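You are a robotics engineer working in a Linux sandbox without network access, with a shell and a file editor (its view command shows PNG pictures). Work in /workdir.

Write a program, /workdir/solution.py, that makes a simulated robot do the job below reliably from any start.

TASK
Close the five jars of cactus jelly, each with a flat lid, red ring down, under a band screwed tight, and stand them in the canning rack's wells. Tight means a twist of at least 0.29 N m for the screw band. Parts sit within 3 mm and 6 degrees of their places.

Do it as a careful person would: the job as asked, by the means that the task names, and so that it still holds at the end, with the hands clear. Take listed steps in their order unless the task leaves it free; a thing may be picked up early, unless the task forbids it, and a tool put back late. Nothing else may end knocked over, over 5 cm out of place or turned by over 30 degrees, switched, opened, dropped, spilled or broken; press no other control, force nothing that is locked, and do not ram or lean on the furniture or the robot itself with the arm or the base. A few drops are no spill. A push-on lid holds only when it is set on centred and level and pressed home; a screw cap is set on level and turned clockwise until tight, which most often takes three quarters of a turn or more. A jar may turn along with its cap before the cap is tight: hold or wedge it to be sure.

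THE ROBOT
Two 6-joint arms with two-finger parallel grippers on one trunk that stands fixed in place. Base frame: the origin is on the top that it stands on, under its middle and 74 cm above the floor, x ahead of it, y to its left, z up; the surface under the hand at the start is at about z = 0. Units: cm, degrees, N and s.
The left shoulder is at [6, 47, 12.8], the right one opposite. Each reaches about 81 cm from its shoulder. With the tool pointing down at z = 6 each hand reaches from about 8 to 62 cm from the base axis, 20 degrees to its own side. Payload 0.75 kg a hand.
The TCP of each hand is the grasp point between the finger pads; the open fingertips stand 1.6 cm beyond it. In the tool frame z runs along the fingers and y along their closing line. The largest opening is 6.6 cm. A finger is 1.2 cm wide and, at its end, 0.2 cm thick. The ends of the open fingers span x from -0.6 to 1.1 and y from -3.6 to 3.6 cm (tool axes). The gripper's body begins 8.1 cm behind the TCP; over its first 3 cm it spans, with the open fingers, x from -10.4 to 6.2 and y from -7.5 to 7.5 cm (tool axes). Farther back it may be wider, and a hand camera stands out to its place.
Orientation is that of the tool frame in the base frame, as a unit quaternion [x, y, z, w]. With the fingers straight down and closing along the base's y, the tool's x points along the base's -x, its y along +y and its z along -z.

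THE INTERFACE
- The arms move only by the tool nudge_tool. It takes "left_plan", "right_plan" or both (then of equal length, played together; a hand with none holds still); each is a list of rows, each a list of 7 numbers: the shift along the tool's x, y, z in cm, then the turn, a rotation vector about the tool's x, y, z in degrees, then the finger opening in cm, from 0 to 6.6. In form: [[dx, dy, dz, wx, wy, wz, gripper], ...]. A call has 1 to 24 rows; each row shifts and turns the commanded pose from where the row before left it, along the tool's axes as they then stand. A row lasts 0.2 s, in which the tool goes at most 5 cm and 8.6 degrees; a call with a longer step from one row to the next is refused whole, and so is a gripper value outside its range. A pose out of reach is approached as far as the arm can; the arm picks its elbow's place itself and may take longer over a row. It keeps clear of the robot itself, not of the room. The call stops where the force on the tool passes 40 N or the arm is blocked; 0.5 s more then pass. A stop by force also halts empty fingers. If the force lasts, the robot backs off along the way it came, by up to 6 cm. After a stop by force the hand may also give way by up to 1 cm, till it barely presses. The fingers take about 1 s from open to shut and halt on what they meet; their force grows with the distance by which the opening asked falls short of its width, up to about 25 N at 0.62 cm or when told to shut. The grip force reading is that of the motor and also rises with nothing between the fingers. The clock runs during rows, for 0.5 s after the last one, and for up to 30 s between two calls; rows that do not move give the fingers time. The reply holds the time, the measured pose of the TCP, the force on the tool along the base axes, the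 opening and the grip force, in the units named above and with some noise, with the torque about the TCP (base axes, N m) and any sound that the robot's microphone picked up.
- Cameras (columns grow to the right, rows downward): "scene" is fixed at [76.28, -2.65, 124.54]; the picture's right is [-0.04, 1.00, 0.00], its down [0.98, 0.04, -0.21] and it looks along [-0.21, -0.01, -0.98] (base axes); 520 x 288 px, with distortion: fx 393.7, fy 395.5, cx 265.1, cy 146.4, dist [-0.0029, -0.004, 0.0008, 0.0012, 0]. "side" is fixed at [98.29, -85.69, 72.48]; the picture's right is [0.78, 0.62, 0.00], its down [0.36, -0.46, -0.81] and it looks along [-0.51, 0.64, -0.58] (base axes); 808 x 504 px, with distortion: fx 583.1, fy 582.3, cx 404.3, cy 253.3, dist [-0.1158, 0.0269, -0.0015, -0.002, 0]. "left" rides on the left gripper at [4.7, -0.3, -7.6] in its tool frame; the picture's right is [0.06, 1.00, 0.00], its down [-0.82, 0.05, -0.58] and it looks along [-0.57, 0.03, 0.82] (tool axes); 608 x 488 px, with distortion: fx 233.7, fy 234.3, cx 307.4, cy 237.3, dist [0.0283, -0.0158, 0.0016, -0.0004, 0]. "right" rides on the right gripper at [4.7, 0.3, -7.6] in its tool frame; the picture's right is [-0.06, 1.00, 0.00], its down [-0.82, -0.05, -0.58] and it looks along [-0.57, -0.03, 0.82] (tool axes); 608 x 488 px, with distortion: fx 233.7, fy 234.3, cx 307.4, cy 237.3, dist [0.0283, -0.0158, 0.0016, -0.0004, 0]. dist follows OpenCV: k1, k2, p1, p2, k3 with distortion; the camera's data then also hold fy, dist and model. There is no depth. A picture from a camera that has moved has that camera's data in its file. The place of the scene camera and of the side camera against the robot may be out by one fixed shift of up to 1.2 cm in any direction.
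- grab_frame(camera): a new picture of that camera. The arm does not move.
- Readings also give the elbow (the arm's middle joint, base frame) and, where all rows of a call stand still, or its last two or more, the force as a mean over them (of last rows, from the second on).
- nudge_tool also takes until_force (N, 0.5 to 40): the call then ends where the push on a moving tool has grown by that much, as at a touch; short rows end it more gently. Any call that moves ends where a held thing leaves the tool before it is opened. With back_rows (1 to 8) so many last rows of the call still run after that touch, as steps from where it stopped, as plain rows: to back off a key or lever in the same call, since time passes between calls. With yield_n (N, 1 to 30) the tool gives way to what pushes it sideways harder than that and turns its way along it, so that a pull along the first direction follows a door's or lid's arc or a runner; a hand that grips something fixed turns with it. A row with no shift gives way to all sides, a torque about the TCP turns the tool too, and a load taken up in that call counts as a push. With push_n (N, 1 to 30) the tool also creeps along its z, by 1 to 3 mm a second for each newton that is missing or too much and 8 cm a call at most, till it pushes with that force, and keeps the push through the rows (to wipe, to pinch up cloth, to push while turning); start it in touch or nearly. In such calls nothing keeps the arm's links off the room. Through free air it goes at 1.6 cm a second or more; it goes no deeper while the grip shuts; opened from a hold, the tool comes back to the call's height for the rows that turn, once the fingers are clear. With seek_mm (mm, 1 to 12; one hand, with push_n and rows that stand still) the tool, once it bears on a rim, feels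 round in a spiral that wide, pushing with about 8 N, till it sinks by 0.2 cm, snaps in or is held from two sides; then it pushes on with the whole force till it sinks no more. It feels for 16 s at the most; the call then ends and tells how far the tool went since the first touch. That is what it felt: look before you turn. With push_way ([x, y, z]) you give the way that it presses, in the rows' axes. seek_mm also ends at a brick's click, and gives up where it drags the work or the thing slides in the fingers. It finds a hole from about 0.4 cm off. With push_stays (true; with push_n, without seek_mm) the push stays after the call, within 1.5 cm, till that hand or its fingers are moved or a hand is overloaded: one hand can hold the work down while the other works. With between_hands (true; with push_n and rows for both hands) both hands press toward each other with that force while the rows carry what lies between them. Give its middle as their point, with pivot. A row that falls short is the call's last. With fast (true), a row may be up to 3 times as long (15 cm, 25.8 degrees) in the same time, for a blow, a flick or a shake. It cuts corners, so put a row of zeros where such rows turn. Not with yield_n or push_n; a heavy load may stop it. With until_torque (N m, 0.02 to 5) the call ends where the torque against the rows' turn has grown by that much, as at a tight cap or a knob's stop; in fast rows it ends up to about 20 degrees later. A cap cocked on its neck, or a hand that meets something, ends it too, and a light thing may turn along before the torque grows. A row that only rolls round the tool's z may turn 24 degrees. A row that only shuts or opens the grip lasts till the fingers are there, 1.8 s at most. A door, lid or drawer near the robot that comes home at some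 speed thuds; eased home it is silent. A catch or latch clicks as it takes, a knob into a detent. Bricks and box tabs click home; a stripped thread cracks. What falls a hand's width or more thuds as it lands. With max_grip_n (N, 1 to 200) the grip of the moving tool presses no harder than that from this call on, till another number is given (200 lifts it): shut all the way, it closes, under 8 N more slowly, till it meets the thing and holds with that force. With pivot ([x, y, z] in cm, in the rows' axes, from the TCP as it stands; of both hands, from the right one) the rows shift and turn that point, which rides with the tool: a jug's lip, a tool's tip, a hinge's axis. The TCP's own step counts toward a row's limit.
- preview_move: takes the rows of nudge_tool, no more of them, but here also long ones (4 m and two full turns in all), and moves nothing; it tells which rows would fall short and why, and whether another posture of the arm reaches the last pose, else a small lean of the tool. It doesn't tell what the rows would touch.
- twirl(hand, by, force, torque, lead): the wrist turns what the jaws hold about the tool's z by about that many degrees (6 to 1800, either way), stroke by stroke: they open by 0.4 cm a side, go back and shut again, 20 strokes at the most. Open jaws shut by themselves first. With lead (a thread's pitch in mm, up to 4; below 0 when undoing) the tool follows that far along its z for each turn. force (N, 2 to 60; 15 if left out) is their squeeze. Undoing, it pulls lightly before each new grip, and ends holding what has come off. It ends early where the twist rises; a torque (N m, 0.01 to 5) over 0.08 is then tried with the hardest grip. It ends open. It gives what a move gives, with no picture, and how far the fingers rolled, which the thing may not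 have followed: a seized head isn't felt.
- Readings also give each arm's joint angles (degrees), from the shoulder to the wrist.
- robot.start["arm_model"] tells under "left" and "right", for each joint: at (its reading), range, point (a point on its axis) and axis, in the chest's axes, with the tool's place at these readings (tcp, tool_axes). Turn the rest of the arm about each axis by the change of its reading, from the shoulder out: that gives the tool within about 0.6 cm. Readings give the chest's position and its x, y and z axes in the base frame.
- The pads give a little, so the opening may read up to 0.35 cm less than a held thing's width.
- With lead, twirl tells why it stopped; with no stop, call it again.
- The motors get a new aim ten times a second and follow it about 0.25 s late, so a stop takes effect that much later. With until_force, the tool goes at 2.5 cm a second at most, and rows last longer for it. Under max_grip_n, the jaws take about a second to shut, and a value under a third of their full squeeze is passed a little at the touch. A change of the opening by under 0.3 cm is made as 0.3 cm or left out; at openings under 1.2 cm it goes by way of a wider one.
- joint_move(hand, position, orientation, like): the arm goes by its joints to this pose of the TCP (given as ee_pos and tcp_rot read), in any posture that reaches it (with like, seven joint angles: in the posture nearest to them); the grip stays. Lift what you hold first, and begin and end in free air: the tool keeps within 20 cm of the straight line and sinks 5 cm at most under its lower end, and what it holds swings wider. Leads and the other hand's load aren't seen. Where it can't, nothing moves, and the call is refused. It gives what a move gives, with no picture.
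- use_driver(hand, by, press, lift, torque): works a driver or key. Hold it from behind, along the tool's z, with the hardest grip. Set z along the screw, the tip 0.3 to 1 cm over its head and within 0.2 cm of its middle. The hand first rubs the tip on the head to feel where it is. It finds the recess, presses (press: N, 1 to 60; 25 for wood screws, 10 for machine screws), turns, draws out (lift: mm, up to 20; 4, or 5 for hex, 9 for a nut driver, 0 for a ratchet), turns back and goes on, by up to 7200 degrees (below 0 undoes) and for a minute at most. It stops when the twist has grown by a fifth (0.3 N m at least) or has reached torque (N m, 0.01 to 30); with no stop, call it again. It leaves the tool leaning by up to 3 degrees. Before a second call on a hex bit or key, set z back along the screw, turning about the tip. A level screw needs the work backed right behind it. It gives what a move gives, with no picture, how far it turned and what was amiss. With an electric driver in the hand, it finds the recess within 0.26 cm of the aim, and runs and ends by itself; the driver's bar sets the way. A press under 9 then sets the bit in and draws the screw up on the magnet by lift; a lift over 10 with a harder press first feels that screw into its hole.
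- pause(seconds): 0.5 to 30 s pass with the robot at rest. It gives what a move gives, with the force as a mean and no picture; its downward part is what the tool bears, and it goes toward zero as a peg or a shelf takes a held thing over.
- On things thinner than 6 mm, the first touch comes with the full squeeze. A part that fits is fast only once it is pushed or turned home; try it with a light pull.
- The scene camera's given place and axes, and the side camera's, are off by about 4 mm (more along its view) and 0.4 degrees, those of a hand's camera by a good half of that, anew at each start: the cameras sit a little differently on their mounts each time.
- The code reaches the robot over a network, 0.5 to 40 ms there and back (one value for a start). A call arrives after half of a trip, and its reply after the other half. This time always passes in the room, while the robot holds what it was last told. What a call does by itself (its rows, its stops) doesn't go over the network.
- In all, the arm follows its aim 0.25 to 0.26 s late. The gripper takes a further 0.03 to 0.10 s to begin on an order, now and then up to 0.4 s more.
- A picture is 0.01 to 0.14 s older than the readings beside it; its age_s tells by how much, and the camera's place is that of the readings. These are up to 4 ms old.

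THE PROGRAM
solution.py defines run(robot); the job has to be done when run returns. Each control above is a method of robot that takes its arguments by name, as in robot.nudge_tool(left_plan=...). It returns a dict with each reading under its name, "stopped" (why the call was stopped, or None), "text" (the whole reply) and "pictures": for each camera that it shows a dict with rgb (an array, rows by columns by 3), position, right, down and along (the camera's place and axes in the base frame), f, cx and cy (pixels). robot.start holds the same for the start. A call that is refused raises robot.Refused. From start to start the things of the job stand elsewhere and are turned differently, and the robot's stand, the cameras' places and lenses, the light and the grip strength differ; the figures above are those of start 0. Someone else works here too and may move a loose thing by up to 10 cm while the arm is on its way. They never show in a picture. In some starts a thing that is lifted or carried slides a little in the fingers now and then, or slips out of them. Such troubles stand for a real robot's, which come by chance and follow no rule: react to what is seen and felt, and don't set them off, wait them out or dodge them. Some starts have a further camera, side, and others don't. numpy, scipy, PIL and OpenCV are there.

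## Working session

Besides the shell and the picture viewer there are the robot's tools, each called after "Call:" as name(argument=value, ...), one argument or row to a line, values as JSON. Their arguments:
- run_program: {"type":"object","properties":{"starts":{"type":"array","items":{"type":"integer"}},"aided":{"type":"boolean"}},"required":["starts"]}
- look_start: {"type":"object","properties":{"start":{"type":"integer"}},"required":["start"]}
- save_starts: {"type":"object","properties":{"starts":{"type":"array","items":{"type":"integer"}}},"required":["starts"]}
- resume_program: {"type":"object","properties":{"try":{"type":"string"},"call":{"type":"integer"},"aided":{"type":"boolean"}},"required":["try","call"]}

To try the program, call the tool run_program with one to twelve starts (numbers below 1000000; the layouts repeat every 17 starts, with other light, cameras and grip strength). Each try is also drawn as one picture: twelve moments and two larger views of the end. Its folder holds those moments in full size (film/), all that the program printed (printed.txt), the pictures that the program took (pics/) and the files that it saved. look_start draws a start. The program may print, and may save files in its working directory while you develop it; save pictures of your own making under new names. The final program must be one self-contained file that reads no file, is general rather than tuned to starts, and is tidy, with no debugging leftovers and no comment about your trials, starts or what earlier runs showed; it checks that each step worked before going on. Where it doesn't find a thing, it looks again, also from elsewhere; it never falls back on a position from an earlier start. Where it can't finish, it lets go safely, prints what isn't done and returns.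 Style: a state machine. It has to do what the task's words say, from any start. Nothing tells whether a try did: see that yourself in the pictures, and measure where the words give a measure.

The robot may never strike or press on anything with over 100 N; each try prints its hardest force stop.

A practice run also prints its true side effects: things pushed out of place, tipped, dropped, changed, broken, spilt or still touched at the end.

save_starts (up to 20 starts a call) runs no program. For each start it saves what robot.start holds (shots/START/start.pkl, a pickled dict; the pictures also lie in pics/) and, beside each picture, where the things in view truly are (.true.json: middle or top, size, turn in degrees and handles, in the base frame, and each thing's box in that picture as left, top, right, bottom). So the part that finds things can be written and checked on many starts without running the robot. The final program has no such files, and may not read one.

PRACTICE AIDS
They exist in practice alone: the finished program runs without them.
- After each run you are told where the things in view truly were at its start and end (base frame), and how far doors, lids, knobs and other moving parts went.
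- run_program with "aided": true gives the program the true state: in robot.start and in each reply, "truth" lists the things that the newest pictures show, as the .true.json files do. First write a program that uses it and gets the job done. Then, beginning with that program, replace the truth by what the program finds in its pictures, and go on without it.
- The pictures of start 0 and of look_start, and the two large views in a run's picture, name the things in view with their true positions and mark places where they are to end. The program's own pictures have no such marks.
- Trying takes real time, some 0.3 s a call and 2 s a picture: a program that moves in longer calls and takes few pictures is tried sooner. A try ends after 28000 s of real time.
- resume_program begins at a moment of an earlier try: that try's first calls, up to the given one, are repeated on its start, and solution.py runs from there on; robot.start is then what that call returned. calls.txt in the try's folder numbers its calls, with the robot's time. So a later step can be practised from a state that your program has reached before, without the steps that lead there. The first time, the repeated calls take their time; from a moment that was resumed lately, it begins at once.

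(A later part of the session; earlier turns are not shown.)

Call:
run_program(
  starts=[205,207,208,210,211,212,213,214,215,217,218,220],
  aided=true,
)

```text
start 205: the program ran to its end; ended at 1788 s after 1148 calls; force stops 0; side effects: none; picture: runs/093_start205/film.png
truly, at the start (base frame, cm): canning rack middle [51.0, -10.0, 1.9], turned 90.0 degrees; jelly jar middle [47.8, -53.2, 5.8], turned 123.0 degrees; flat lid middle [63.2, 10.9, 2.4], turned 89.0 degrees; jelly jar middle [63.3, -47.1, 5.8], turned 151.0 degrees; flat lid middle [63.4, 21.3, 2.4], turned 89.0 degrees; jelly jar middle [51.7, -39.6, 5.8], turned 93.0 degrees; flat lid middle [63.6, 31.7, 2.4], turned 89.0 degrees; jelly jar middle [37.9, -53.9, 5.8], turned -5.0 degrees; flat lid middle [63.8, 42.1, 2.4], turned 89.0 degrees; jelly jar middle [36.1, -38.5, 5.8], turned 103.0 degrees; flat lid middle [52.3, 16.4, 2.4], turned 89.0 degrees; screw band middle [39.3, 8.8, 1.8], turned 162.0 degrees; screw band middle [36.3, 21.0, 1.8], turned -144.0 degrees; screw band middle [41.6, 32.2, 1.8], turned 89.0 degrees; screw band middle [42.0, 47.5, 1.7], turned -160.0 degrees; screw band middle [52.7, 37.2, 1.8], turned 89.0 degrees
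truly, at the end (base frame, cm): canning rack middle [51.0, -10.0, 1.9], turned 90.0 degrees; jelly jar middle [48.5, -2.2, 5.6], turned 92.0 degrees; flat lid middle [58.0, -5.2, 10.4], turned 1.0 degrees; jelly jar middle [48.6, -17.9, 5.6], turned 105.0 degrees; flat lid middle [48.6, -18.0, 10.4], turned -26.0 degrees; jelly jar middle [57.9, -5.2, 5.6], turned 20.0 degrees; flat lid middle [42.6, -10.1, 10.4], turned -8.0 degrees; jelly jar middle [42.6, -10.2, 5.6], turned -21.0 degrees; flat lid middle [48.5, -2.2, 10.4], turned -13.0 degrees; jelly jar middle [57.8, -14.8, 5.6], turned 91.0 degrees; flat lid middle [57.8, -14.8, 10.4], turned -1.0 degrees; screw band middle [57.9, -5.2, 10.0], turned -19.0 degrees; screw band middle [57.8, -14.8, 10.0], turned 38.0 degrees; screw band middle [48.6, -17.9, 10.0], turned -117.0 degrees; screw band middle [48.5, -2.2, 10.0], turned 0.0 degrees; screw band middle [42.6, -10.2, 10.0], turned -103.0 degrees
92 Trouble: the jar is not where it was
220 Band 1 has taken a twist of 0.45 N m.
446 Band 2 has taken a twist of 0.39 N m.
676 Band 3 has taken a twist of 0.37 N m.
914 Band 4 has taken a twist of 0.36 N m.
1102 Band 5 has taken a twist of 0.34 N m.
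1148 All jars stand closed in the rack.

start 207: the program ran to its end; ended at 1966 s after 1251 calls; force stops 2, the hardest at 50 N; side effects: none; picture: runs/093_start207/film.png
truly, at the start (base frame, cm): canning rack middle [52.1, -4.1, 1.9], turned 3.0 degrees; jelly jar middle [50.8, -49.0, 5.8], turned 145.0 degrees; flat lid middle [59.4, 18.0, 2.4], turned 93.0 degrees; jelly jar middle [61.6, -28.0, 5.8], turned 7.0 degrees; flat lid middle [58.8, 28.4, 2.4], turned 93.0 degrees; jelly jar middle [61.4, -47.4, 5.8], turned 71.0 degrees; flat lid middle [58.2, 38.8, 2.4], turned 93.0 degrees; jelly jar middle [34.2, -26.4, 5.8], turned 8.0 degrees; flat lid middle [57.7, 49.2, 2.4], turned 93.0 degrees; jelly jar middle [46.3, -23.2, 5.8], turned 15.0 degrees; flat lid middle [48.1, 22.6, 2.4], turned 93.0 degrees; screw band middle [37.4, 16.8, 1.8], turned 93.0 degrees; screw band middle [34.0, 27.2, 1.8], turned -111.0 degrees; screw band middle [36.3, 37.6, 1.8], turned 93.0 degrees; screw band middle [32.9, 47.8, 1.8], turned 4.0 degrees; screw band middle [47.0, 43.4, 1.8], turned 93.0 degrees
truly, at the end (base frame, cm): canning rack middle [52.1, -4.1, 1.9], turned 3.0 degrees; jelly jar middle [51.7, 4.2, 5.6], turned 119.0 degrees; flat lid middle [57.4, -10.5, 10.4], turned -33.0 degrees; jelly jar middle [57.3, -10.5, 5.6], turned -17.0 degrees; flat lid middle [47.8, -11.0, 10.4], turned -66.0 degrees; jelly jar middle [44.1, -2.1, 5.6], turned 133.0 degrees; flat lid middle [44.0, -2.1, 10.4], turned 5.0 degrees; jelly jar middle [47.8, -11.0, 5.6], turned -109.0 degrees; flat lid middle [51.7, 4.1, 10.4], turned -37.0 degrees; jelly jar middle [60.0, -1.1, 5.6], turned -97.0 degrees; flat lid middle [60.0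, -1.1, 10.4], turned -56.0 degrees; screw band middle [57.3, -10.5, 10.0], turned -106.0 degrees; screw band middle [60.0, -1.1, 10.0], turned 4.0 degrees; screw band middle [47.8, -11.0, 10.0], turned -166.0 degrees; screw band middle [51.7, 4.2, 10.0], turned 128.0 degrees; screw band middle [44.1, -2.1, 10.0], turned -93.0 degrees
233 Trouble: stopped in row 5 (left hand): the force on the tool passed its limit at 50 N (the readings are from after the stop)
259 Trouble: stopped in row 5 (left hand): the force on the tool passed its limit at 40 N (the readings are from after the stop)
280 Band 1 has taken a twist of 0.48 N m.
505 Band 2 has taken a twist of 0.33 N m.
745 Band 3 has taken a twist of 0.43 N m.
966 Band 4 has taken a twist of 0.37 N m.
1210 Band 5 has taken a twist of 0.41 N m.
1251 All jars stand closed in the rack.

start 208: the program ran to its end; ended at 2027 s after 1340 calls; force stops 1, the hardest at 40 N; side effects: cj band4 is still touched; picture: runs/093_start208/film.png
truly, at the start (base frame, cm): canning rack middle [48.2, -8.7, 1.9], turned 89.0 degrees; jelly jar middle [50.2, -28.9, 5.8], turned -85.0 degrees; flat lid middle [62.1, 10.4, 2.4], turned 88.0 degrees; jelly jar middle [43.3, -47.5, 5.8], turned -151.0 degrees; flat lid middle [62.5, 20.8, 2.4], turned 88.0 degrees; jelly jar middle [67.0, -29.1, 5.8], turned -114.0 degrees; flat lid middle [63.0, 31.2, 2.4], turned 88.0 degrees; jelly jar middle [64.4, -62.8, 3.4], turned 6.0 degrees; flat lid middle [63.4, 41.6, 2.4], turned 88.0 degrees; jelly jar middle [40.5, -29.8, 5.8], turned -89.0 degrees; flat lid middle [51.3, 16.1, 2.4], turned 88.0 degrees; screw band middle [40.1, 11.4, 1.8], turned 88.0 degrees; screw band middle [42.7, 20.8, 1.8],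 turned 170.0 degrees; screw band middle [41.0, 32.1, 1.8], turned 88.0 degrees; screw band middle [38.7, 43.8, 1.8], turned -144.0 degrees; screw band middle [52.4, 47.4, 1.6], turned -34.0 degrees
truly, at the end (base frame, cm): canning rack middle [48.2, -8.8, 1.9], turned 89.0 degrees; jelly jar middle [45.7, -16.8, 5.6], turned -146.0 degrees; flat lid middle [45.6, -16.8, 10.4], turned -6.0 degrees; jelly jar middle [45.8, -0.9, 5.6], turned -138.0 degrees; flat lid middle [55.0, -4.0, 10.4], turned -2.0 degrees; jelly jar middle [55.0, -4.0, 5.6], turned -135.0 degrees; flat lid middle [45.9, -0.9, 10.4], turned 28.0 degrees; jelly jar middle [39.2, 11.5, 7.2], turned 90.0 degrees; flat lid middle [38.8, 12.3, 11.9], turned -41.0 degrees; jelly jar middle [55.0, -13.8, 5.6], turned -152.0 degrees; flat lid middle [55.0, -13.7, 10.4], turned 0.0 degrees; screw band middle [45.7, -16.8, 10.0], turned -101.0 degrees; screw band middle [55.0, -13.8, 10.0], turned -14.0 degrees; screw band middle [55.0, -4.0, 10.0], turned -102.0 degrees; screw band middle [45.8, -0.9, 10.0], turned 46.0 degrees; screw band middle [38.9, 12.3, 11.4], turned 95.0 degrees
71 Trouble: the fingers have missed the band's wall
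250 Band 1 has taken a twist of 0.35 N m.
473 Band 2 has taken a twist of 0.43 N m.
706 Band 3 has taken a twist of 0.36 N m.
949 Band 4 has taken a twist of 0.44 N m.
1171 Band 5 has taken a twist of 0.48 N m.
1200 Trouble: something is in the way above the ring
1203 Trouble: stopped in row 5 (left hand): the force on the tool passed its limit at 40 N (the readings are from after the stop)
1220 Trouble: the closed jar has stayed in the fingers
1233 Trouble: the closed jar has stayed in the fingers
1248 Trouble: the closed jar has stayed in the fingers
1265 Trouble: the closed jar has stayed in the fingers
1276 Trouble: the closed jar has stayed in the fingers
1288 Trouble: the closed jar has stayed in the fingers
1300 Trouble: the closed jar has stayed in the fingers
1312 Trouble: the closed jar has stayed in the fingers
1324 Trouble: the closed jar has stayed in the fingers
1336 Trouble: the closed jar has stayed in the fingers
1340 Not done: 1 of the jars do not stand closed in the rack.

start 210: the program ran to its end; ended at 1149 s after 721 calls; force stops 0; side effects: none; picture: runs/093_start210/film.png
truly, at the start (base frame, cm): canning rack middle [50.8, -7.8, 1.9], turned 179.0 degrees; jelly jar middle [68.5, -52.8, 5.8], turned 59.0 degrees; flat lid middle [61.9, 13.1, 2.4], turned 90.0 degrees; jelly jar middle [62.6, -38.1, 5.8], turned -23.0 degrees; flat lid middle [62.0, 23.5, 2.4], turned 90.0 degrees; jelly jar middle [53.5, -42.6, 5.8], turned 92.0 degrees; flat lid middle [62.0, 33.9, 2.4], turned 90.0 degrees; jelly jar middle [40.4, -45.8, 5.8], turned 34.0 degrees; flat lid middle [62.0, 44.3, 2.4], turned 90.0 degrees; jelly jar middle [53.4, -53.4, 5.8], turned -39.0 degrees; flat lid middle [50.9, 18.3, 2.4], turned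 90.0 degrees; screw band middle [39.9, 13.1, 1.8], turned 90.0 degrees; screw band middle [36.5, 24.0, 1.8], turned -25.0 degrees; screw band middle [48.9, 28.8, 1.8], turned 3.0 degrees; screw band middle [34.3, 44.5, 1.8], turned -87.0 degrees; screw band middle [45.5, 44.3, 1.8], turned 130.0 degrees
truly, at the end (base frame, cm): canning rack middle [50.8, -7.8, 1.9], turned 179.0 degrees; jelly jar middle [68.5, -52.8, 5.8], turned 59.0 degrees; flat lid middle [43.5, -5.3, 10.4], turned -5.0 degrees; jelly jar middle [45.1, -2.5, 6.8], turned -57.0 degrees; flat lid middle [62.0, 23.4, 2.4], turned 90.0 degrees; jelly jar middle [58.7, -10.3, 5.6], turned 37.0 degrees; flat lid middle [62.0, 33.8, 2.4], turned 90.0 degrees; jelly jar middle [40.4, -45.8, 5.8], turned 34.0 degrees; flat lid middle [62.1, 44.2, 2.4], turned 90.0 degrees; jelly jar middle [53.4, -53.4, 5.8], turned -39.0 degrees; flat lid middle [58.8, -10.3, 10.4], turned -54.0 degrees; screw band middle [39.4, 34.9, 1.8], turned 110.0 degrees; screw band middle [58.7, -10.3, 10.0], turned 96.0 degrees; screw band middle [43.6, -5.0, 10.1], turned 166.0 degrees; screw band middle [34.3, 44.4, 1.8], turned -87.0 degrees; screw band middle [45.6, 44.3, 1.8], turned 130.0 degrees
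60 Trouble: the fingers have missed the band's wall
638 Band 2 has taken a twist of 0.38 N m.
700 Trouble: stopped in row 1 (right hand): the held thing left the tool
706 Trouble: the closed jar stands askew
708 Trouble: the closed jar stands askew
710 Trouble: the closed jar stands askew
712 Trouble: the closed jar stands askew
714 Trouble: the closed jar stands askew
716 Trouble: the closed jar stands askew
718 Trouble: the closed jar stands askew
720 Trouble: the closed jar stands askew
721 Not done: 4 of the jars do not stand closed in the rack.
721 Not done: 1 of the bands did not reach the twist that counts as tight.

start 211: the program ran to its end; ended at 1962 s after 1285 calls; force stops 0; side effects: none; picture: runs/093_start211/film.png
truly, at the start (base frame, cm): canning rack middle [49.3, -11.5, 1.9], turned 84.0 degrees; jelly jar middle [52.9, -35.5, 5.8], turned 135.0 degrees; flat lid middle [62.4, 11.2, 2.4], turned 88.0 degrees; jelly jar middle [67.9, -33.0, 5.8], turned -100.0 degrees; flat lid middle [62.7, 21.6, 2.4], turned 88.0 degrees; jelly jar middle [51.3, -53.7, 5.8], turned 16.0 degrees; flat lid middle [63.0, 32.0, 2.4], turned 88.0 degrees; jelly jar middle [42.1, -47.2, 5.8], turned 172.0 degrees; flat lid middle [63.3, 42.4, 2.4], turned 88.0 degrees; jelly jar middle [28.3, -37.9, 3.4], turned 91.0 degrees; flat lid middle [51.6, 16.7, 2.4], turned 88.0 degrees; screw band middle [39.5, 34.6, 1.8], turned 151.0 degrees; screw band middle [40.3, 13.5, 1.8], turned 47.0 degrees; screw band middle [50.6, 26.4, 1.8], turned 11.0 degrees; screw band middle [51.4, 47.2, 1.8], turned -169.0 degrees; screw band middle [52.2, 37.5, 1.8], turned 88.0 degrees
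truly, at the end (base frame, cm): canning rack middle [49.3, -11.6, 1.9], turned 84.0 degrees; jelly jar middle [55.6, -17.1, 5.6], turned 102.0 degrees; flat lid middle [46.1, -19.1, 10.4], turned -2.0 degrees; jelly jar middle [46.0, -19.0, 5.6], turned -128.0 degrees; flat lid middle [56.8, -7.4, 10.4], turned 24.0 degrees; jelly jar middle [40.9, -10.8, 5.6], turned 42.0 degrees; flat lid middle [41.0, -10.8, 10.4], turned 30.0 degrees; jelly jar middle [56.7, -7.5, 5.6], turned 151.0 degrees; flat lid middle [47.7, -3.5, 10.4], turned -28.0 degrees; jelly jar middle [47.8, -3.5, 5.6], turned 144.0 degrees; flat lid middle [55.6, -17.1, 10.4], turned 14.0 degrees; screw band middle [56.7, -7.5, 10.0], turned -5.0 degrees; screw band middle [55.6, -17.1, 10.0], turned -128.0 degrees; screw band middle [46.0, -19.0, 10.0], turned 175.0 degrees; screw band middle [47.8, -3.5, 10.0], turned -30.0 degrees; screw band middle [40.9, -10.8, 10.0], turned -56.0 degrees
234 Band 1 has taken a twist of 0.47 N m.
471 Band 2 has taken a twist of 0.36 N m.
708 Band 3 has taken a twist of 0.38 N m.
950 Band 4 has taken a twist of 0.51 N m.
1005 Trouble: the fingers had no room round the lying jar
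1235 Band 5 has taken a twist of 0.43 N m.
1285 All jars stand closed in the rack.

start 212: the program ran to its end; ended at 778 s after 443 calls; force stops 0; side effects: none; picture: runs/093_start212/film.png
truly, at the start (base frame, cm): canning rack middle [54.5, -9.8, 1.9], turned 87.0 degrees; jelly jar middle [55.3, -52.2, 5.8], turned -106.0 degrees; flat lid middle [63.9, 11.5, 2.4], turned 90.0 degrees; jelly jar middle [57.1, -29.0, 5.8], turned 12.0 degrees; flat lid middle [63.8, 21.9, 2.4], turned 90.0 degrees; jelly jar middle [68.3, -33.8, 5.8], turned -177.0 degrees; flat lid middle [63.8, 32.3, 2.4], turned 90.0 degrees; jelly jar middle [42.1, -50.7, 5.8], turned 152.0 degrees; flat lid middle [63.7, 42.7, 2.4], turned 90.0 degrees; jelly jar middle [42.7, -33.0, 5.8], turned 167.0 degrees; flat lid middle [52.8, 16.7, 2.4], turned 90.0 degrees; screw band middle [41.9, 11.4, 1.8], turned 90.0 degrees; screw band middle [41.8, 21.8, 1.8], turned 90.0 degrees; screw band middle [41.8, 32.2, 1.8], turned 90.0 degrees; screw band middle [39.1, 44.2, 1.8], turned -120.0 degrees; screw band middle [52.7, 37.5, 1.8], turned 90.0 degrees
truly, at the end (base frame, cm): canning rack middle [54.5, -9.8, 1.9], turned 87.0 degrees; jelly jar middle [55.3, -52.2, 5.8], turned -106.0 degrees; flat lid middle [63.9, 11.5, 2.4], turned 90.0 degrees; jelly jar middle [40.7, -19.0, 5.2], turned 112.0 degrees; flat lid middle [63.8, 21.9, 2.4], turned 90.0 degrees; jelly jar middle [68.3, -33.8, 5.8], turned -177.0 degrees; flat lid middle [63.8, 32.3, 2.4], turned 90.0 degrees; jelly jar middle [42.1, -50.7, 5.8], turned 152.0 degrees; flat lid middle [63.7, 42.7, 2.4], turned 90.0 degrees; jelly jar middle [42.7, -33.0, 5.8], turned 167.0 degrees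; flat lid middle [40.7, -18.9, 0.4], turned 78.0 degrees; screw band middle [50.9, 27.8, 1.8], turned 117.0 degrees; screw band middle [40.7, -19.0, 0.8], turned 167.0 degrees; screw band middle [41.8, 32.2, 1.8], turned 90.0 degrees; screw band middle [39.1, 44.2, 1.8], turned -120.0 degrees; screw band middle [52.7, 37.5, 1.8], turned 90.0 degrees
203 Band 1 has taken a twist of 0.34 N m.
271 Trouble: stopped in row 11 (right hand): the held thing left the tool
293 Trouble: the fingers have pushed the lying jar along
305 Trouble: the fingers had no room round the lying jar
334 Trouble: the fingers have pushed the lying jar along
376 Trouble: the jar in work is not found
424 Trouble: the jar in work is not found
430 Trouble: there is no free way for the right arm
436 Trouble: there is no free way for the right arm
442 Trouble: there is no free way for the right arm
443 Not done: 5 of the jars do not stand closed in the rack.

start 213: the program ran to its end; ended at 1705 s after 1075 calls; force stops 0; side effects: none; picture: runs/093_start213/film.png
truly, at the start (base frame, cm): canning rack middle [44.7, -3.4, 1.9], turned 91.0 degrees; jelly jar middle [58.0, -49.3, 5.8], turned -140.0 degrees; flat lid middle [57.7, 17.5, 2.4], turned 88.0 degrees; jelly jar middle [60.8, -32.0, 5.8], turned -30.0 degrees; flat lid middle [58.0, 27.9, 2.4], turned 88.0 degrees; jelly jar middle [32.1, -32.5, 5.8], turned -136.0 degrees; flat lid middle [58.3, 38.3, 2.4], turned 88.0 degrees; jelly jar middle [47.2, -44.8, 5.8], turned 37.0 degrees; flat lid middle [58.6, 48.7, 2.4], turned 88.0 degrees; jelly jar middle [42.5, -24.7, 5.8], turned 4.0 degrees; flat lid middle [46.9, 23.0, 2.4], turned 88.0 degrees; screw band middle [35.8, 18.1, 1.8], turned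 88.0 degrees; screw band middle [30.3, 27.6, 1.8], turned -171.0 degrees; screw band middle [48.7, 32.6, 1.8], turned -115.0 degrees; screw band middle [30.9, 51.9, 1.5], turned 7.0 degrees; screw band middle [46.2, 49.7, 1.8], turned -10.0 degrees
truly, at the end (base frame, cm): canning rack middle [44.7, -3.4, 1.9], turned 91.0 degrees; jelly jar middle [36.6, -3.6, 5.6], turned -137.0 degrees; flat lid middle [51.7, -8.1, 10.4], turned 38.0 degrees; jelly jar middle [42.3, -11.5, 5.6], turned -61.0 degrees; flat lid middle [42.3, -11.5, 10.4], turned -15.0 degrees; jelly jar middle [51.7, -8.1, 5.6], turned -135.0 degrees; flat lid middle [42.1, 4.4, 10.4], turned 46.0 degrees; jelly jar middle [42.1, 4.4, 5.6], turned 78.0 degrees; flat lid middle [36.6, -3.6, 10.4], turned -24.0 degrees; jelly jar middle [51.4, 1.7, 5.6], turned 45.0 degrees; flat lid middle [51.4, 1.6, 10.4], turned 32.0 degrees; screw band middle [51.7, -8.1, 10.0], turned -43.0 degrees; screw band middle [51.4, 1.7, 10.0], turned 44.0 degrees; screw band middle [42.3, -11.5, 10.0], turned 41.0 degrees; screw band middle [36.6, -3.6, 10.0], turned 149.0 degrees; screw band middle [42.1, 4.4, 10.0], turned -165.0 degrees
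205 Band 1 has taken a twist of 0.38 N m.
389 Band 2 has taken a twist of 0.45 N m.
605 Band 3 has taken a twist of 0.48 N m.
829 Band 4 has taken a twist of 0.42 N m.
1029 Band 5 has taken a twist of 0.41 N m.
1075 All jars stand closed in the rack.

start 214: the program ran to its end; ended at 2522 s after 1558 calls; force stops 2, the hardest at 43 N; side effects: none; picture: runs/093_start214/film.png
truly, at the start (base frame, cm): canning rack middle [54.2, -10.1, 1.9], turned -92.0 degrees; jelly jar middle [51.4, -40.2, 5.8], turned -9.0 degrees; flat lid middle [62.5, 12.6, 2.4], turned 89.0 degrees; jelly jar middle [66.1, -33.6, 5.8], turned -104.0 degrees; flat lid middle [62.6, 23.0, 2.4], turned 89.0 degrees; jelly jar middle [50.6, -28.1, 5.8], turned -177.0 degrees; flat lid middle [62.8, 33.4, 2.4], turned 89.0 degrees; jelly jar middle [48.6, -52.7, 5.8], turned -41.0 degrees; flat lid middle [63.0, 43.8, 2.4], turned 89.0 degrees; jelly jar middle [39.7, -29.9, 5.8], turned 45.0 degrees; flat lid middle [51.6, 18.0, 2.4], turned 89.0 degrees; screw band middle [40.5, 13.0, 1.8], turned 89.0 degrees; screw band middle [37.3, 22.1, 1.8], turned -100.0 degrees; screw band middle [51.7, 30.5, 1.8], turned 68.0 degrees; screw band middle [37.8, 46.8, 1.7], turned 27.0 degrees; screw band middle [53.0, 42.6, 1.8], turned -62.0 degrees
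truly, at the end (base frame, cm): canning rack middle [54.3, -10.1, 1.9], turned -92.0 degrees; jelly jar middle [57.2, -2.2, 5.6], turned -88.0 degrees; flat lid middle [56.4, -18.2, 10.4], turned -19.0 degrees; jelly jar middle [47.3, -14.9, 5.6], turned -175.0 degrees; flat lid middle [47.3, -14.8, 10.4], turned -41.0 degrees; jelly jar middle [62.7, -10.4, 5.6], turned 96.0 degrees; flat lid middle [57.2, -2.1, 10.4], turned -56.0 degrees; jelly jar middle [47.7, -5.0, 5.6], turned -46.0 degrees; flat lid middle [47.7, -5.1, 10.4], turned -78.0 degrees; jelly jar middle [56.5, -18.2, 5.6], turned -36.0 degrees; flat lid middle [62.6, -10.4, 10.4], turned -62.0 degrees; screw band middle [47.3, -14.9, 10.0], turned -105.0 degrees; screw band middle [62.7, -10.4, 10.0], turned 64.0 degrees; screw band middle [56.5, -18.2, 10.0], turned -140.0 degrees; screw band middle [47.7, -5.0, 10.0], turned 157.0 degrees; screw band middle [57.2, -2.2, 10.0], turned 54.0 degrees
296 Band 1 has taken a twist of 0.43 N m.
583 Band 2 has taken a twist of 0.44 N m.
839 Trouble: stopped in row 1 (left hand): the force on the tool passed its limit at 43 N (the readings are from after the stop)
1225 Band 4 has taken a twist of 0.46 N m.
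1498 Trouble: stopped in row 1 (left hand): the force on the tool passed its limit at 40 N (the readings are from after the stop)
1524 Band 5 has taken a twist of 0.44 N m.
1558 All jars stand closed in the rack.
1558 Not done: 1 of the bands did not reach the twist that counts as tight.

start 215: the program ran to its end; ended at 761 s after 556 calls; force stops 0; side effects: none; picture: runs/093_start215/film.png
truly, at the start (base frame, cm): canning rack middle [53.7, -10.9, 1.9], turned 87.0 degrees; jelly jar middle [64.4, -48.0, 5.8], turned 137.0 degrees; flat lid middle [65.1, 10.1, 2.4], turned 91.0 degrees; jelly jar middle [59.3, -36.6, 5.8], turned 138.0 degrees; flat lid middle [65.0, 20.5, 2.4], turned 91.0 degrees; jelly jar middle [51.9, -53.3, 5.8], turned -60.0 degrees; flat lid middle [64.9, 30.9, 2.4], turned 91.0 degrees; jelly jar middle [27.3, -53.0, 3.4], turned 97.0 degrees; flat lid middle [64.7, 41.3, 2.4], turned 91.0 degrees; jelly jar middle [41.9, -37.3, 5.8], turned 129.0 degrees; flat lid middle [54.0, 15.2, 2.4], turned 91.0 degrees; screw band middle [43.1, 9.8, 1.8], turned 91.0 degrees; screw band middle [43.0, 20.2, 1.8], turned 91.0 degrees; screw band middle [42.9, 30.6, 1.8], turned 91.0 degrees; screw band middle [39.1, 45.8, 1.5], turned -143.0 degrees; screw band middle [52.1, 43.3, 1.8], turned -2.0 degrees
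truly, at the end (base frame, cm): canning rack middle [53.7, -10.9, 1.9], turned 87.0 degrees; jelly jar middle [64.4, -48.0, 5.8], turned 137.0 degrees; flat lid middle [65.1, 10.1, 2.4], turned 91.0 degrees; jelly jar middle [43.6, 9.3, 5.8], turned -162.0 degrees; flat lid middle [65.0, 20.5, 2.4], turned 91.0 degrees; jelly jar middle [51.9, -53.3, 5.8], turned -60.0 degrees; flat lid middle [64.9, 30.9, 2.4], turned 91.0 degrees; jelly jar middle [27.3, -53.0, 3.4], turned 97.0 degrees; flat lid middle [64.7, 41.3, 2.4], turned 91.0 degrees; jelly jar middle [41.9, -37.3, 5.8], turned 129.0 degrees; flat lid middle [43.4, 10.3, 10.8], turned 119.0 degrees; screw band middle [54.1, 28.8, 1.8], turned 119.0 degrees; screw band middle [43.9, -1.2, 1.4], turned -144.0 degrees; screw band middle [42.9, 30.6, 1.8], turned 91.0 degrees; screw band middle [39.1, 45.8, 1.5], turned -143.0 degrees; screw band middle [52.1, 43.3, 1.8], turned -2.0 degrees
172 Trouble: the jar is not where it was
201 Trouble: the jar is not where it was
230 Trouble: the fingers have missed the band's wall
313 Trouble: the jar is not where it was
341 Trouble: the jar is not where it was
370 Trouble: the jar is not where it was
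399 Trouble: the jar is not where it was
426 Trouble: the jar is not where it was
472 Trouble: the jar is not where it was
501 Trouble: the jar is not where it was
528 Trouble: the jar is not where it was
552 Trouble: the jar is not where it was
556 Not done: 5 of the jars do not stand closed in the rack.

start 217: the program ran to its end; ended at 1831 s after 1184 calls; force stops 0; side effects: none; picture: runs/093_start217/film.png
truly, at the start (base frame, cm): canning rack middle [57.1, -9.4, 1.9], turned 179.0 degrees; jelly jar middle [53.3, -39.3, 5.8], turned 122.0 degrees; flat lid middle [64.0, 11.0, 2.4], turned 93.0 degrees; jelly jar middle [67.5, -29.2, 5.8], turned -5.0 degrees; flat lid middle [63.5, 21.4, 2.4], turned 93.0 degrees; jelly jar middle [48.1, -49.1, 5.8], turned -86.0 degrees; flat lid middle [62.9, 31.8, 2.4], turned 93.0 degrees; jelly jar middle [64.1, -38.1, 5.8], turned -3.0 degrees; flat lid middle [62.4, 42.2, 2.4], turned 93.0 degrees; jelly jar middle [57.0, -52.0, 5.8], turned -179.0 degrees; flat lid middle [52.8, 15.6, 2.4], turned 93.0 degrees; screw band middle [42.1, 9.9, 1.8], turned 93.0 degrees; screw band middle [36.5, 20.2, 1.8], turned 110.0 degrees; screw band middle [34.7, 31.0, 1.7], turned -168.0 degrees; screw band middle [40.4, 41.0, 1.8], turned 93.0 degrees; screw band middle [51.9, 41.0, 1.8], turned 18.0 degrees
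truly, at the end (base frame, cm): canning rack middle [57.1, -9.4, 1.9], turned 179.0 degrees; jelly jar middle [49.2, -11.9, 5.6], turned 166.0 degrees; flat lid middle [62.1, -2.9, 10.4], turned 22.0 degrees; jelly jar middle [62.0, -2.9, 5.6], turned -35.0 degrees; flat lid middle [49.2, -11.9, 10.4], turned 45.0 degrees; jelly jar middle [65.1, -12.0, 5.6], turned -108.0 degrees; flat lid middle [65.1, -12.0, 10.4], turned -5.0 degrees; jelly jar middle [52.4, -2.7, 5.6], turned 3.0 degrees; flat lid middle [57.1, -17.6, 10.4], turned -7.0 degrees; jelly jar middle [57.1, -17.7, 5.6], turned 172.0 degrees; flat lid middle [52.5, -2.6, 10.4], turned 36.0 degrees; screw band middle [62.0, -2.9, 10.0], turned -107.0 degrees; screw band middle [52.4, -2.7, 10.0], turned -35.0 degrees; screw band middle [49.2, -11.9, 10.0], turned 50.0 degrees; screw band middle [65.1, -12.0, 10.0], turned -104.0 degrees; screw band middle [57.1, -17.7, 10.0], turned -172.0 degrees
93 Trouble: the jar is not where it was
237 Band 1 has taken a twist of 0.41 N m.
288 Trouble: the jar is not where it was
456 Band 2 has taken a twist of 0.40 N m.
663 Band 3 has taken a twist of 0.39 N m.
901 Band 4 has taken a twist of 0.40 N m.
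959 Trouble: the right camera gets no view of [ 65. -12.   4.]
1117 Band 5 has taken a twist of 0.50 N m.
1184 All jars stand closed in the rack.

start 218: the program ran to its end; ended at 1282 s after 792 calls; force stops 21, the hardest at 40 N; side effects: cj band0 is still touched; picture: runs/093_start218/film.png
truly, at the start (base frame, cm): canning rack middle [52.3, -9.3, 1.9], turned 90.0 degrees; jelly jar middle [66.2, -43.1, 5.8], turned 3.0 degrees; flat lid middle [65.0, 10.9, 2.4], turned 93.0 degrees; jelly jar middle [38.0, -39.9, 5.8], turned 80.0 degrees; flat lid middle [64.5, 21.3, 2.4], turned 93.0 degrees; jelly jar middle [62.5, -32.6, 5.8], turned -13.0 degrees; flat lid middle [63.9, 31.7, 2.4], turned 93.0 degrees; jelly jar middle [46.1, -50.8, 5.8], turned -35.0 degrees; flat lid middle [63.4, 42.1, 2.4], turned 93.0 degrees; jelly jar middle [50.7, -29.7, 5.8], turned 139.0 degrees; flat lid middle [53.8, 15.5, 2.4], turned 93.0 degrees; screw band middle [43.0, 9.8, 1.8], turned 93.0 degrees; screw band middle [42.5, 20.2, 1.8], turned 93.0 degrees; screw band middle [38.8, 31.3, 1.8], turned -64.0 degrees; screw band middle [39.7, 46.2, 1.6], turned 138.0 degrees; screw band middle [53.9, 41.8, 1.8], turned -169.0 degrees
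truly, at the end (base frame, cm): canning rack middle [50.2, -7.2, 1.9], turned 97.0 degrees; jelly jar middle [66.2, -43.1, 5.8], turned 3.0 degrees; flat lid middle [65.1, 10.9, 2.4], turned 93.0 degrees; jelly jar middle [38.0, -39.9, 5.8], turned 80.0 degrees; flat lid middle [54.5, 0.3, 11.6], turned -88.0 degrees; jelly jar middle [55.5, -0.8, 7.0], turned -151.0 degrees; flat lid middle [64.0, 31.7, 2.4], turned 93.0 degrees; jelly jar middle [46.1, -50.8, 5.8], turned -35.0 degrees; flat lid middle [63.5, 42.1, 2.4], turned 93.0 degrees; jelly jar middle [57.6, -11.2, 5.6], turned -47.0 degrees; flat lid middle [57.6, -11.2, 10.4], turned -124.0 degrees; screw band middle [54.6, 0.1, 11.1], turned -160.0 degrees; screw band middle [57.6, -11.2, 10.0], turned 140.0 degrees; screw band middle [38.9, 31.3, 1.8], turned -64.0 degrees; screw band middle [39.7, 46.2, 1.6], turned 138.0 degrees; screw band middle [54.0, 41.8, 1.8], turned -169.0 degrees
360 Band 1 has taken a twist of 0.41 N m.
421 Trouble: the right hand has no room to take the next part
681 Trouble: stopped in row 1 (left hand): the force on the tool passed its limit at 40 N (the readings are from after the stop)
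727 Band 2 has taken a twist of 0.44 N m.
766 Trouble: stopped in row 4 (left hand): the force on the tool passed its limit at 40 N (the readings are from after the stop)
768 Trouble: stopped in row 4 (left hand): the force on the tool passed its limit at 40 N (the readings are from after the stop)
770 Trouble: stopped in row 4 (left hand): the force on the tool passed its limit at 40 N (the readings are from after the stop)
772 Trouble: stopped in row 4 (left hand): the force on the tool passed its limit at 40 N (the readings are from after the stop)
774 Trouble: stopped in row 4 (left hand): the force on the tool passed its limit at 40 N (the readings are from after the stop)
776 Trouble: stopped in row 4 (left hand): the force on the tool passed its limit at 40 N (the readings are from after the stop)
778 Trouble: stopped in row 4 (left hand): the force on the tool passed its limit at 40 N (the readings are from after the stop)
781 Trouble: stopped in row 5 (left hand): the force on the tool passed its limit at 40 N (the readings are from after the stop)
783 Trouble: stopped in row 4 (left hand): the force on the tool passed its limit at 40 N (the readings are from after the stop)
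785 Trouble: stopped in row 5 (left hand): the force on the tool passed its limit at 40 N (the readings are from after the stop)
788 Trouble: stopped in row 4 (left hand): the force on the tool passed its limit at 40 N (the readings are from after the stop)
792 Not done: 4 of the jars do not stand closed in the rack.

start 220: the program ran to its end; ended at 1972 s after 1278 calls; force stops 0; side effects: none; picture: runs/093_start220/film.png
truly, at the start (base frame, cm): canning rack middle [48.7, -11.3, 1.9], turned 92.0 degrees; jelly jar middle [55.6, -53.9, 5.8], turned 127.0 degrees; flat lid middle [62.5, 8.7, 2.4], turned 88.0 degrees; jelly jar middle [69.2, -29.4, 5.8], turned 64.0 degrees; flat lid middle [62.9, 19.1, 2.4], turned 88.0 degrees; jelly jar middle [59.1, -32.8, 5.8], turned -78.0 degrees; flat lid middle [63.3, 29.5, 2.4], turned 88.0 degrees; jelly jar middle [37.7, -51.6, 5.8], turned -97.0 degrees; flat lid middle [63.7, 39.9, 2.4], turned 88.0 degrees; jelly jar middle [44.3, -39.1, 5.8], turned 75.0 degrees; flat lid middle [51.7, 14.3, 2.4], turned 88.0 degrees; screw band middle [40.5, 9.6, 1.8], turned 88.0 degrees; screw band middle [38.5, 21.0, 1.8], turned 85.0 degrees; screw band middle [41.1, 31.7, 1.8], turned 89.0 degrees; screw band middle [38.9, 42.1, 1.8], turned -118.0 degrees; screw band middle [53.3, 45.3, 1.7], turned 24.0 degrees
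truly, at the end (base frame, cm): canning rack middle [48.6, -11.3, 1.9], turned 91.0 degrees; jelly jar middle [55.6, -53.9, 5.8], turned 127.0 degrees; flat lid middle [46.2, -19.3, 10.4], turned -105.0 degrees; jelly jar middle [46.2, -19.3, 5.6], turned 16.0 degrees; flat lid middle [55.3, -6.3, 10.4], turned 6.0 degrees; jelly jar middle [55.3, -16.1, 5.6], turned -109.0 degrees; flat lid middle [35.0, 24.9, 4.6], turned 42.0 degrees; jelly jar middle [38.1, 21.3, 4.5], turned 31.0 degrees; flat lid middle [63.8, 39.9, 2.4], turned 88.0 degrees; jelly jar middle [55.3, -6.2, 5.6], turned 88.0 degrees; flat lid middle [55.3, -16.1, 10.4], turned 22.0 degrees; screw band middle [55.3, -6.2, 10.0], turned -57.0 degrees; screw band middle [55.3, -16.1, 10.0], turned -68.0 degrees; screw band middle [46.2, -19.3, 10.0], turned -135.0 degrees; screw band middle [35.2, 24.6, 4.6], turned 50.0 degrees; screw band middle [53.3, 45.3, 1.7], turned 24.0 degrees
224 Band 1 has taken a twist of 0.43 N m.
251 Trouble: stopped in row 7 (right hand): the held thing left the tool
393 Trouble: the fingers have missed the lid
411 Trouble: the fingers have missed the lid
431 Trouble: the jar is not where it was
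559 Band 2 has taken a twist of 0.41 N m.
615 Trouble: the jar is not where it was
781 Band 3 has taken a twist of 0.51 N m.
1014 Band 4 has taken a twist of 0.49 N m.
1043 Trouble: stopped in row 6 (right hand): the held thing left the tool
1069 Trouble: the fingers have pushed the lying jar along
1095 Trouble: the fingers have pushed the lying jar along
1133 Trouble: the fingers have pushed the lying jar along
1156 Trouble: the fingers have pushed the lying jar along
1183 Trouble: the fingers have pushed the lying jar along
1217 Trouble: the fingers have pushed the lying jar along
1248 Trouble: the fingers have pushed the lying jar along
1274 Trouble: the fingers have pushed the lying jar along
1278 Not done: 2 of the jars do not stand closed in the rack.
```

```bash
cd /workdir && python build.py
```

```text
2295 lines; longest 175
```

```bash
cd /workdir && ls && wc -l src/*.py && ls runs | tail -30
```

```text
__pycache__
an1.py
an2.py
an3.py
an4.py
an5.py
an6.py
build.py
ctl.py
dev.py
dv.sh
e1.py
e10.py
e11.py
e12.py
e2.py
e20.py
e21.py
e3.py
e4.py
e5.py
e6.py
e7.py
e8.py
e9.py
ed.py
exp.py
kin.py
ld.py
lib.py
log.txt
mont.py
off.py
old
p.py
p1.py
p2.py
p3.py
p4.py
p5.py
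p6.py
p7.py
p8.py
pics
plot.py
runs
seg.sh
shots
solution.py
src
start0
t1.py
t10.py
t11.py
t12.py
t13.py
t14.py
t15.py
t16.py
t17.py
t18.py
t19.py
t2.py
t20.py
t21.py
t22.py
t3.py
t30.py
t31.py
t32.py
t33.py
t34.py
t35.py
t36.py
t37.py
t38.py
t39.py
t4.py
t40.py
t41.py
t42.py
t43.py
t44.py
t45.py
t5.py
t50.py
t51.py
t52.py
t53.py
t54.py
t55.py
t56.py
t57.py
t58.py
t59.py
t6.py
t60.py
t61.py
t62.py
t63.py
t64.py
t65.py
t66.py
t67.py
t68.py
t69.py
t7.py
t70.py
t71.py
t72.py
t73.py
t74.py
t75.py
t76.py
t77.py
t78.py
t79.py
t8.py
t80.py
t81.py
t82.py
t83.py
t84.py
t85.py
t86.py
t87.py
t88.py
t89.py
t9.py
t90.py
t91.py
vis.py
w
    92 src/a_base.py
   427 src/b_vision.py
   487 src/c_arm.py
    83 src/d_find.py
   166 src/e_room.py
  1109 src/f_job.py
    58 src/z_dev.py
  2422 total
089_start4
089_start7
090_start15
090_start4
090_start7
091_start170
091_start172
091_start173
091_start175
091_start176
091_start177
091_start180
091_start181
091_start182
091_start183
091_start184
091_start185
092_start180
093_start205
093_start207
093_start208
093_start210
093_start211
093_start212
093_start213
093_start214
093_start215
093_start217
093_start218
093_start220
```

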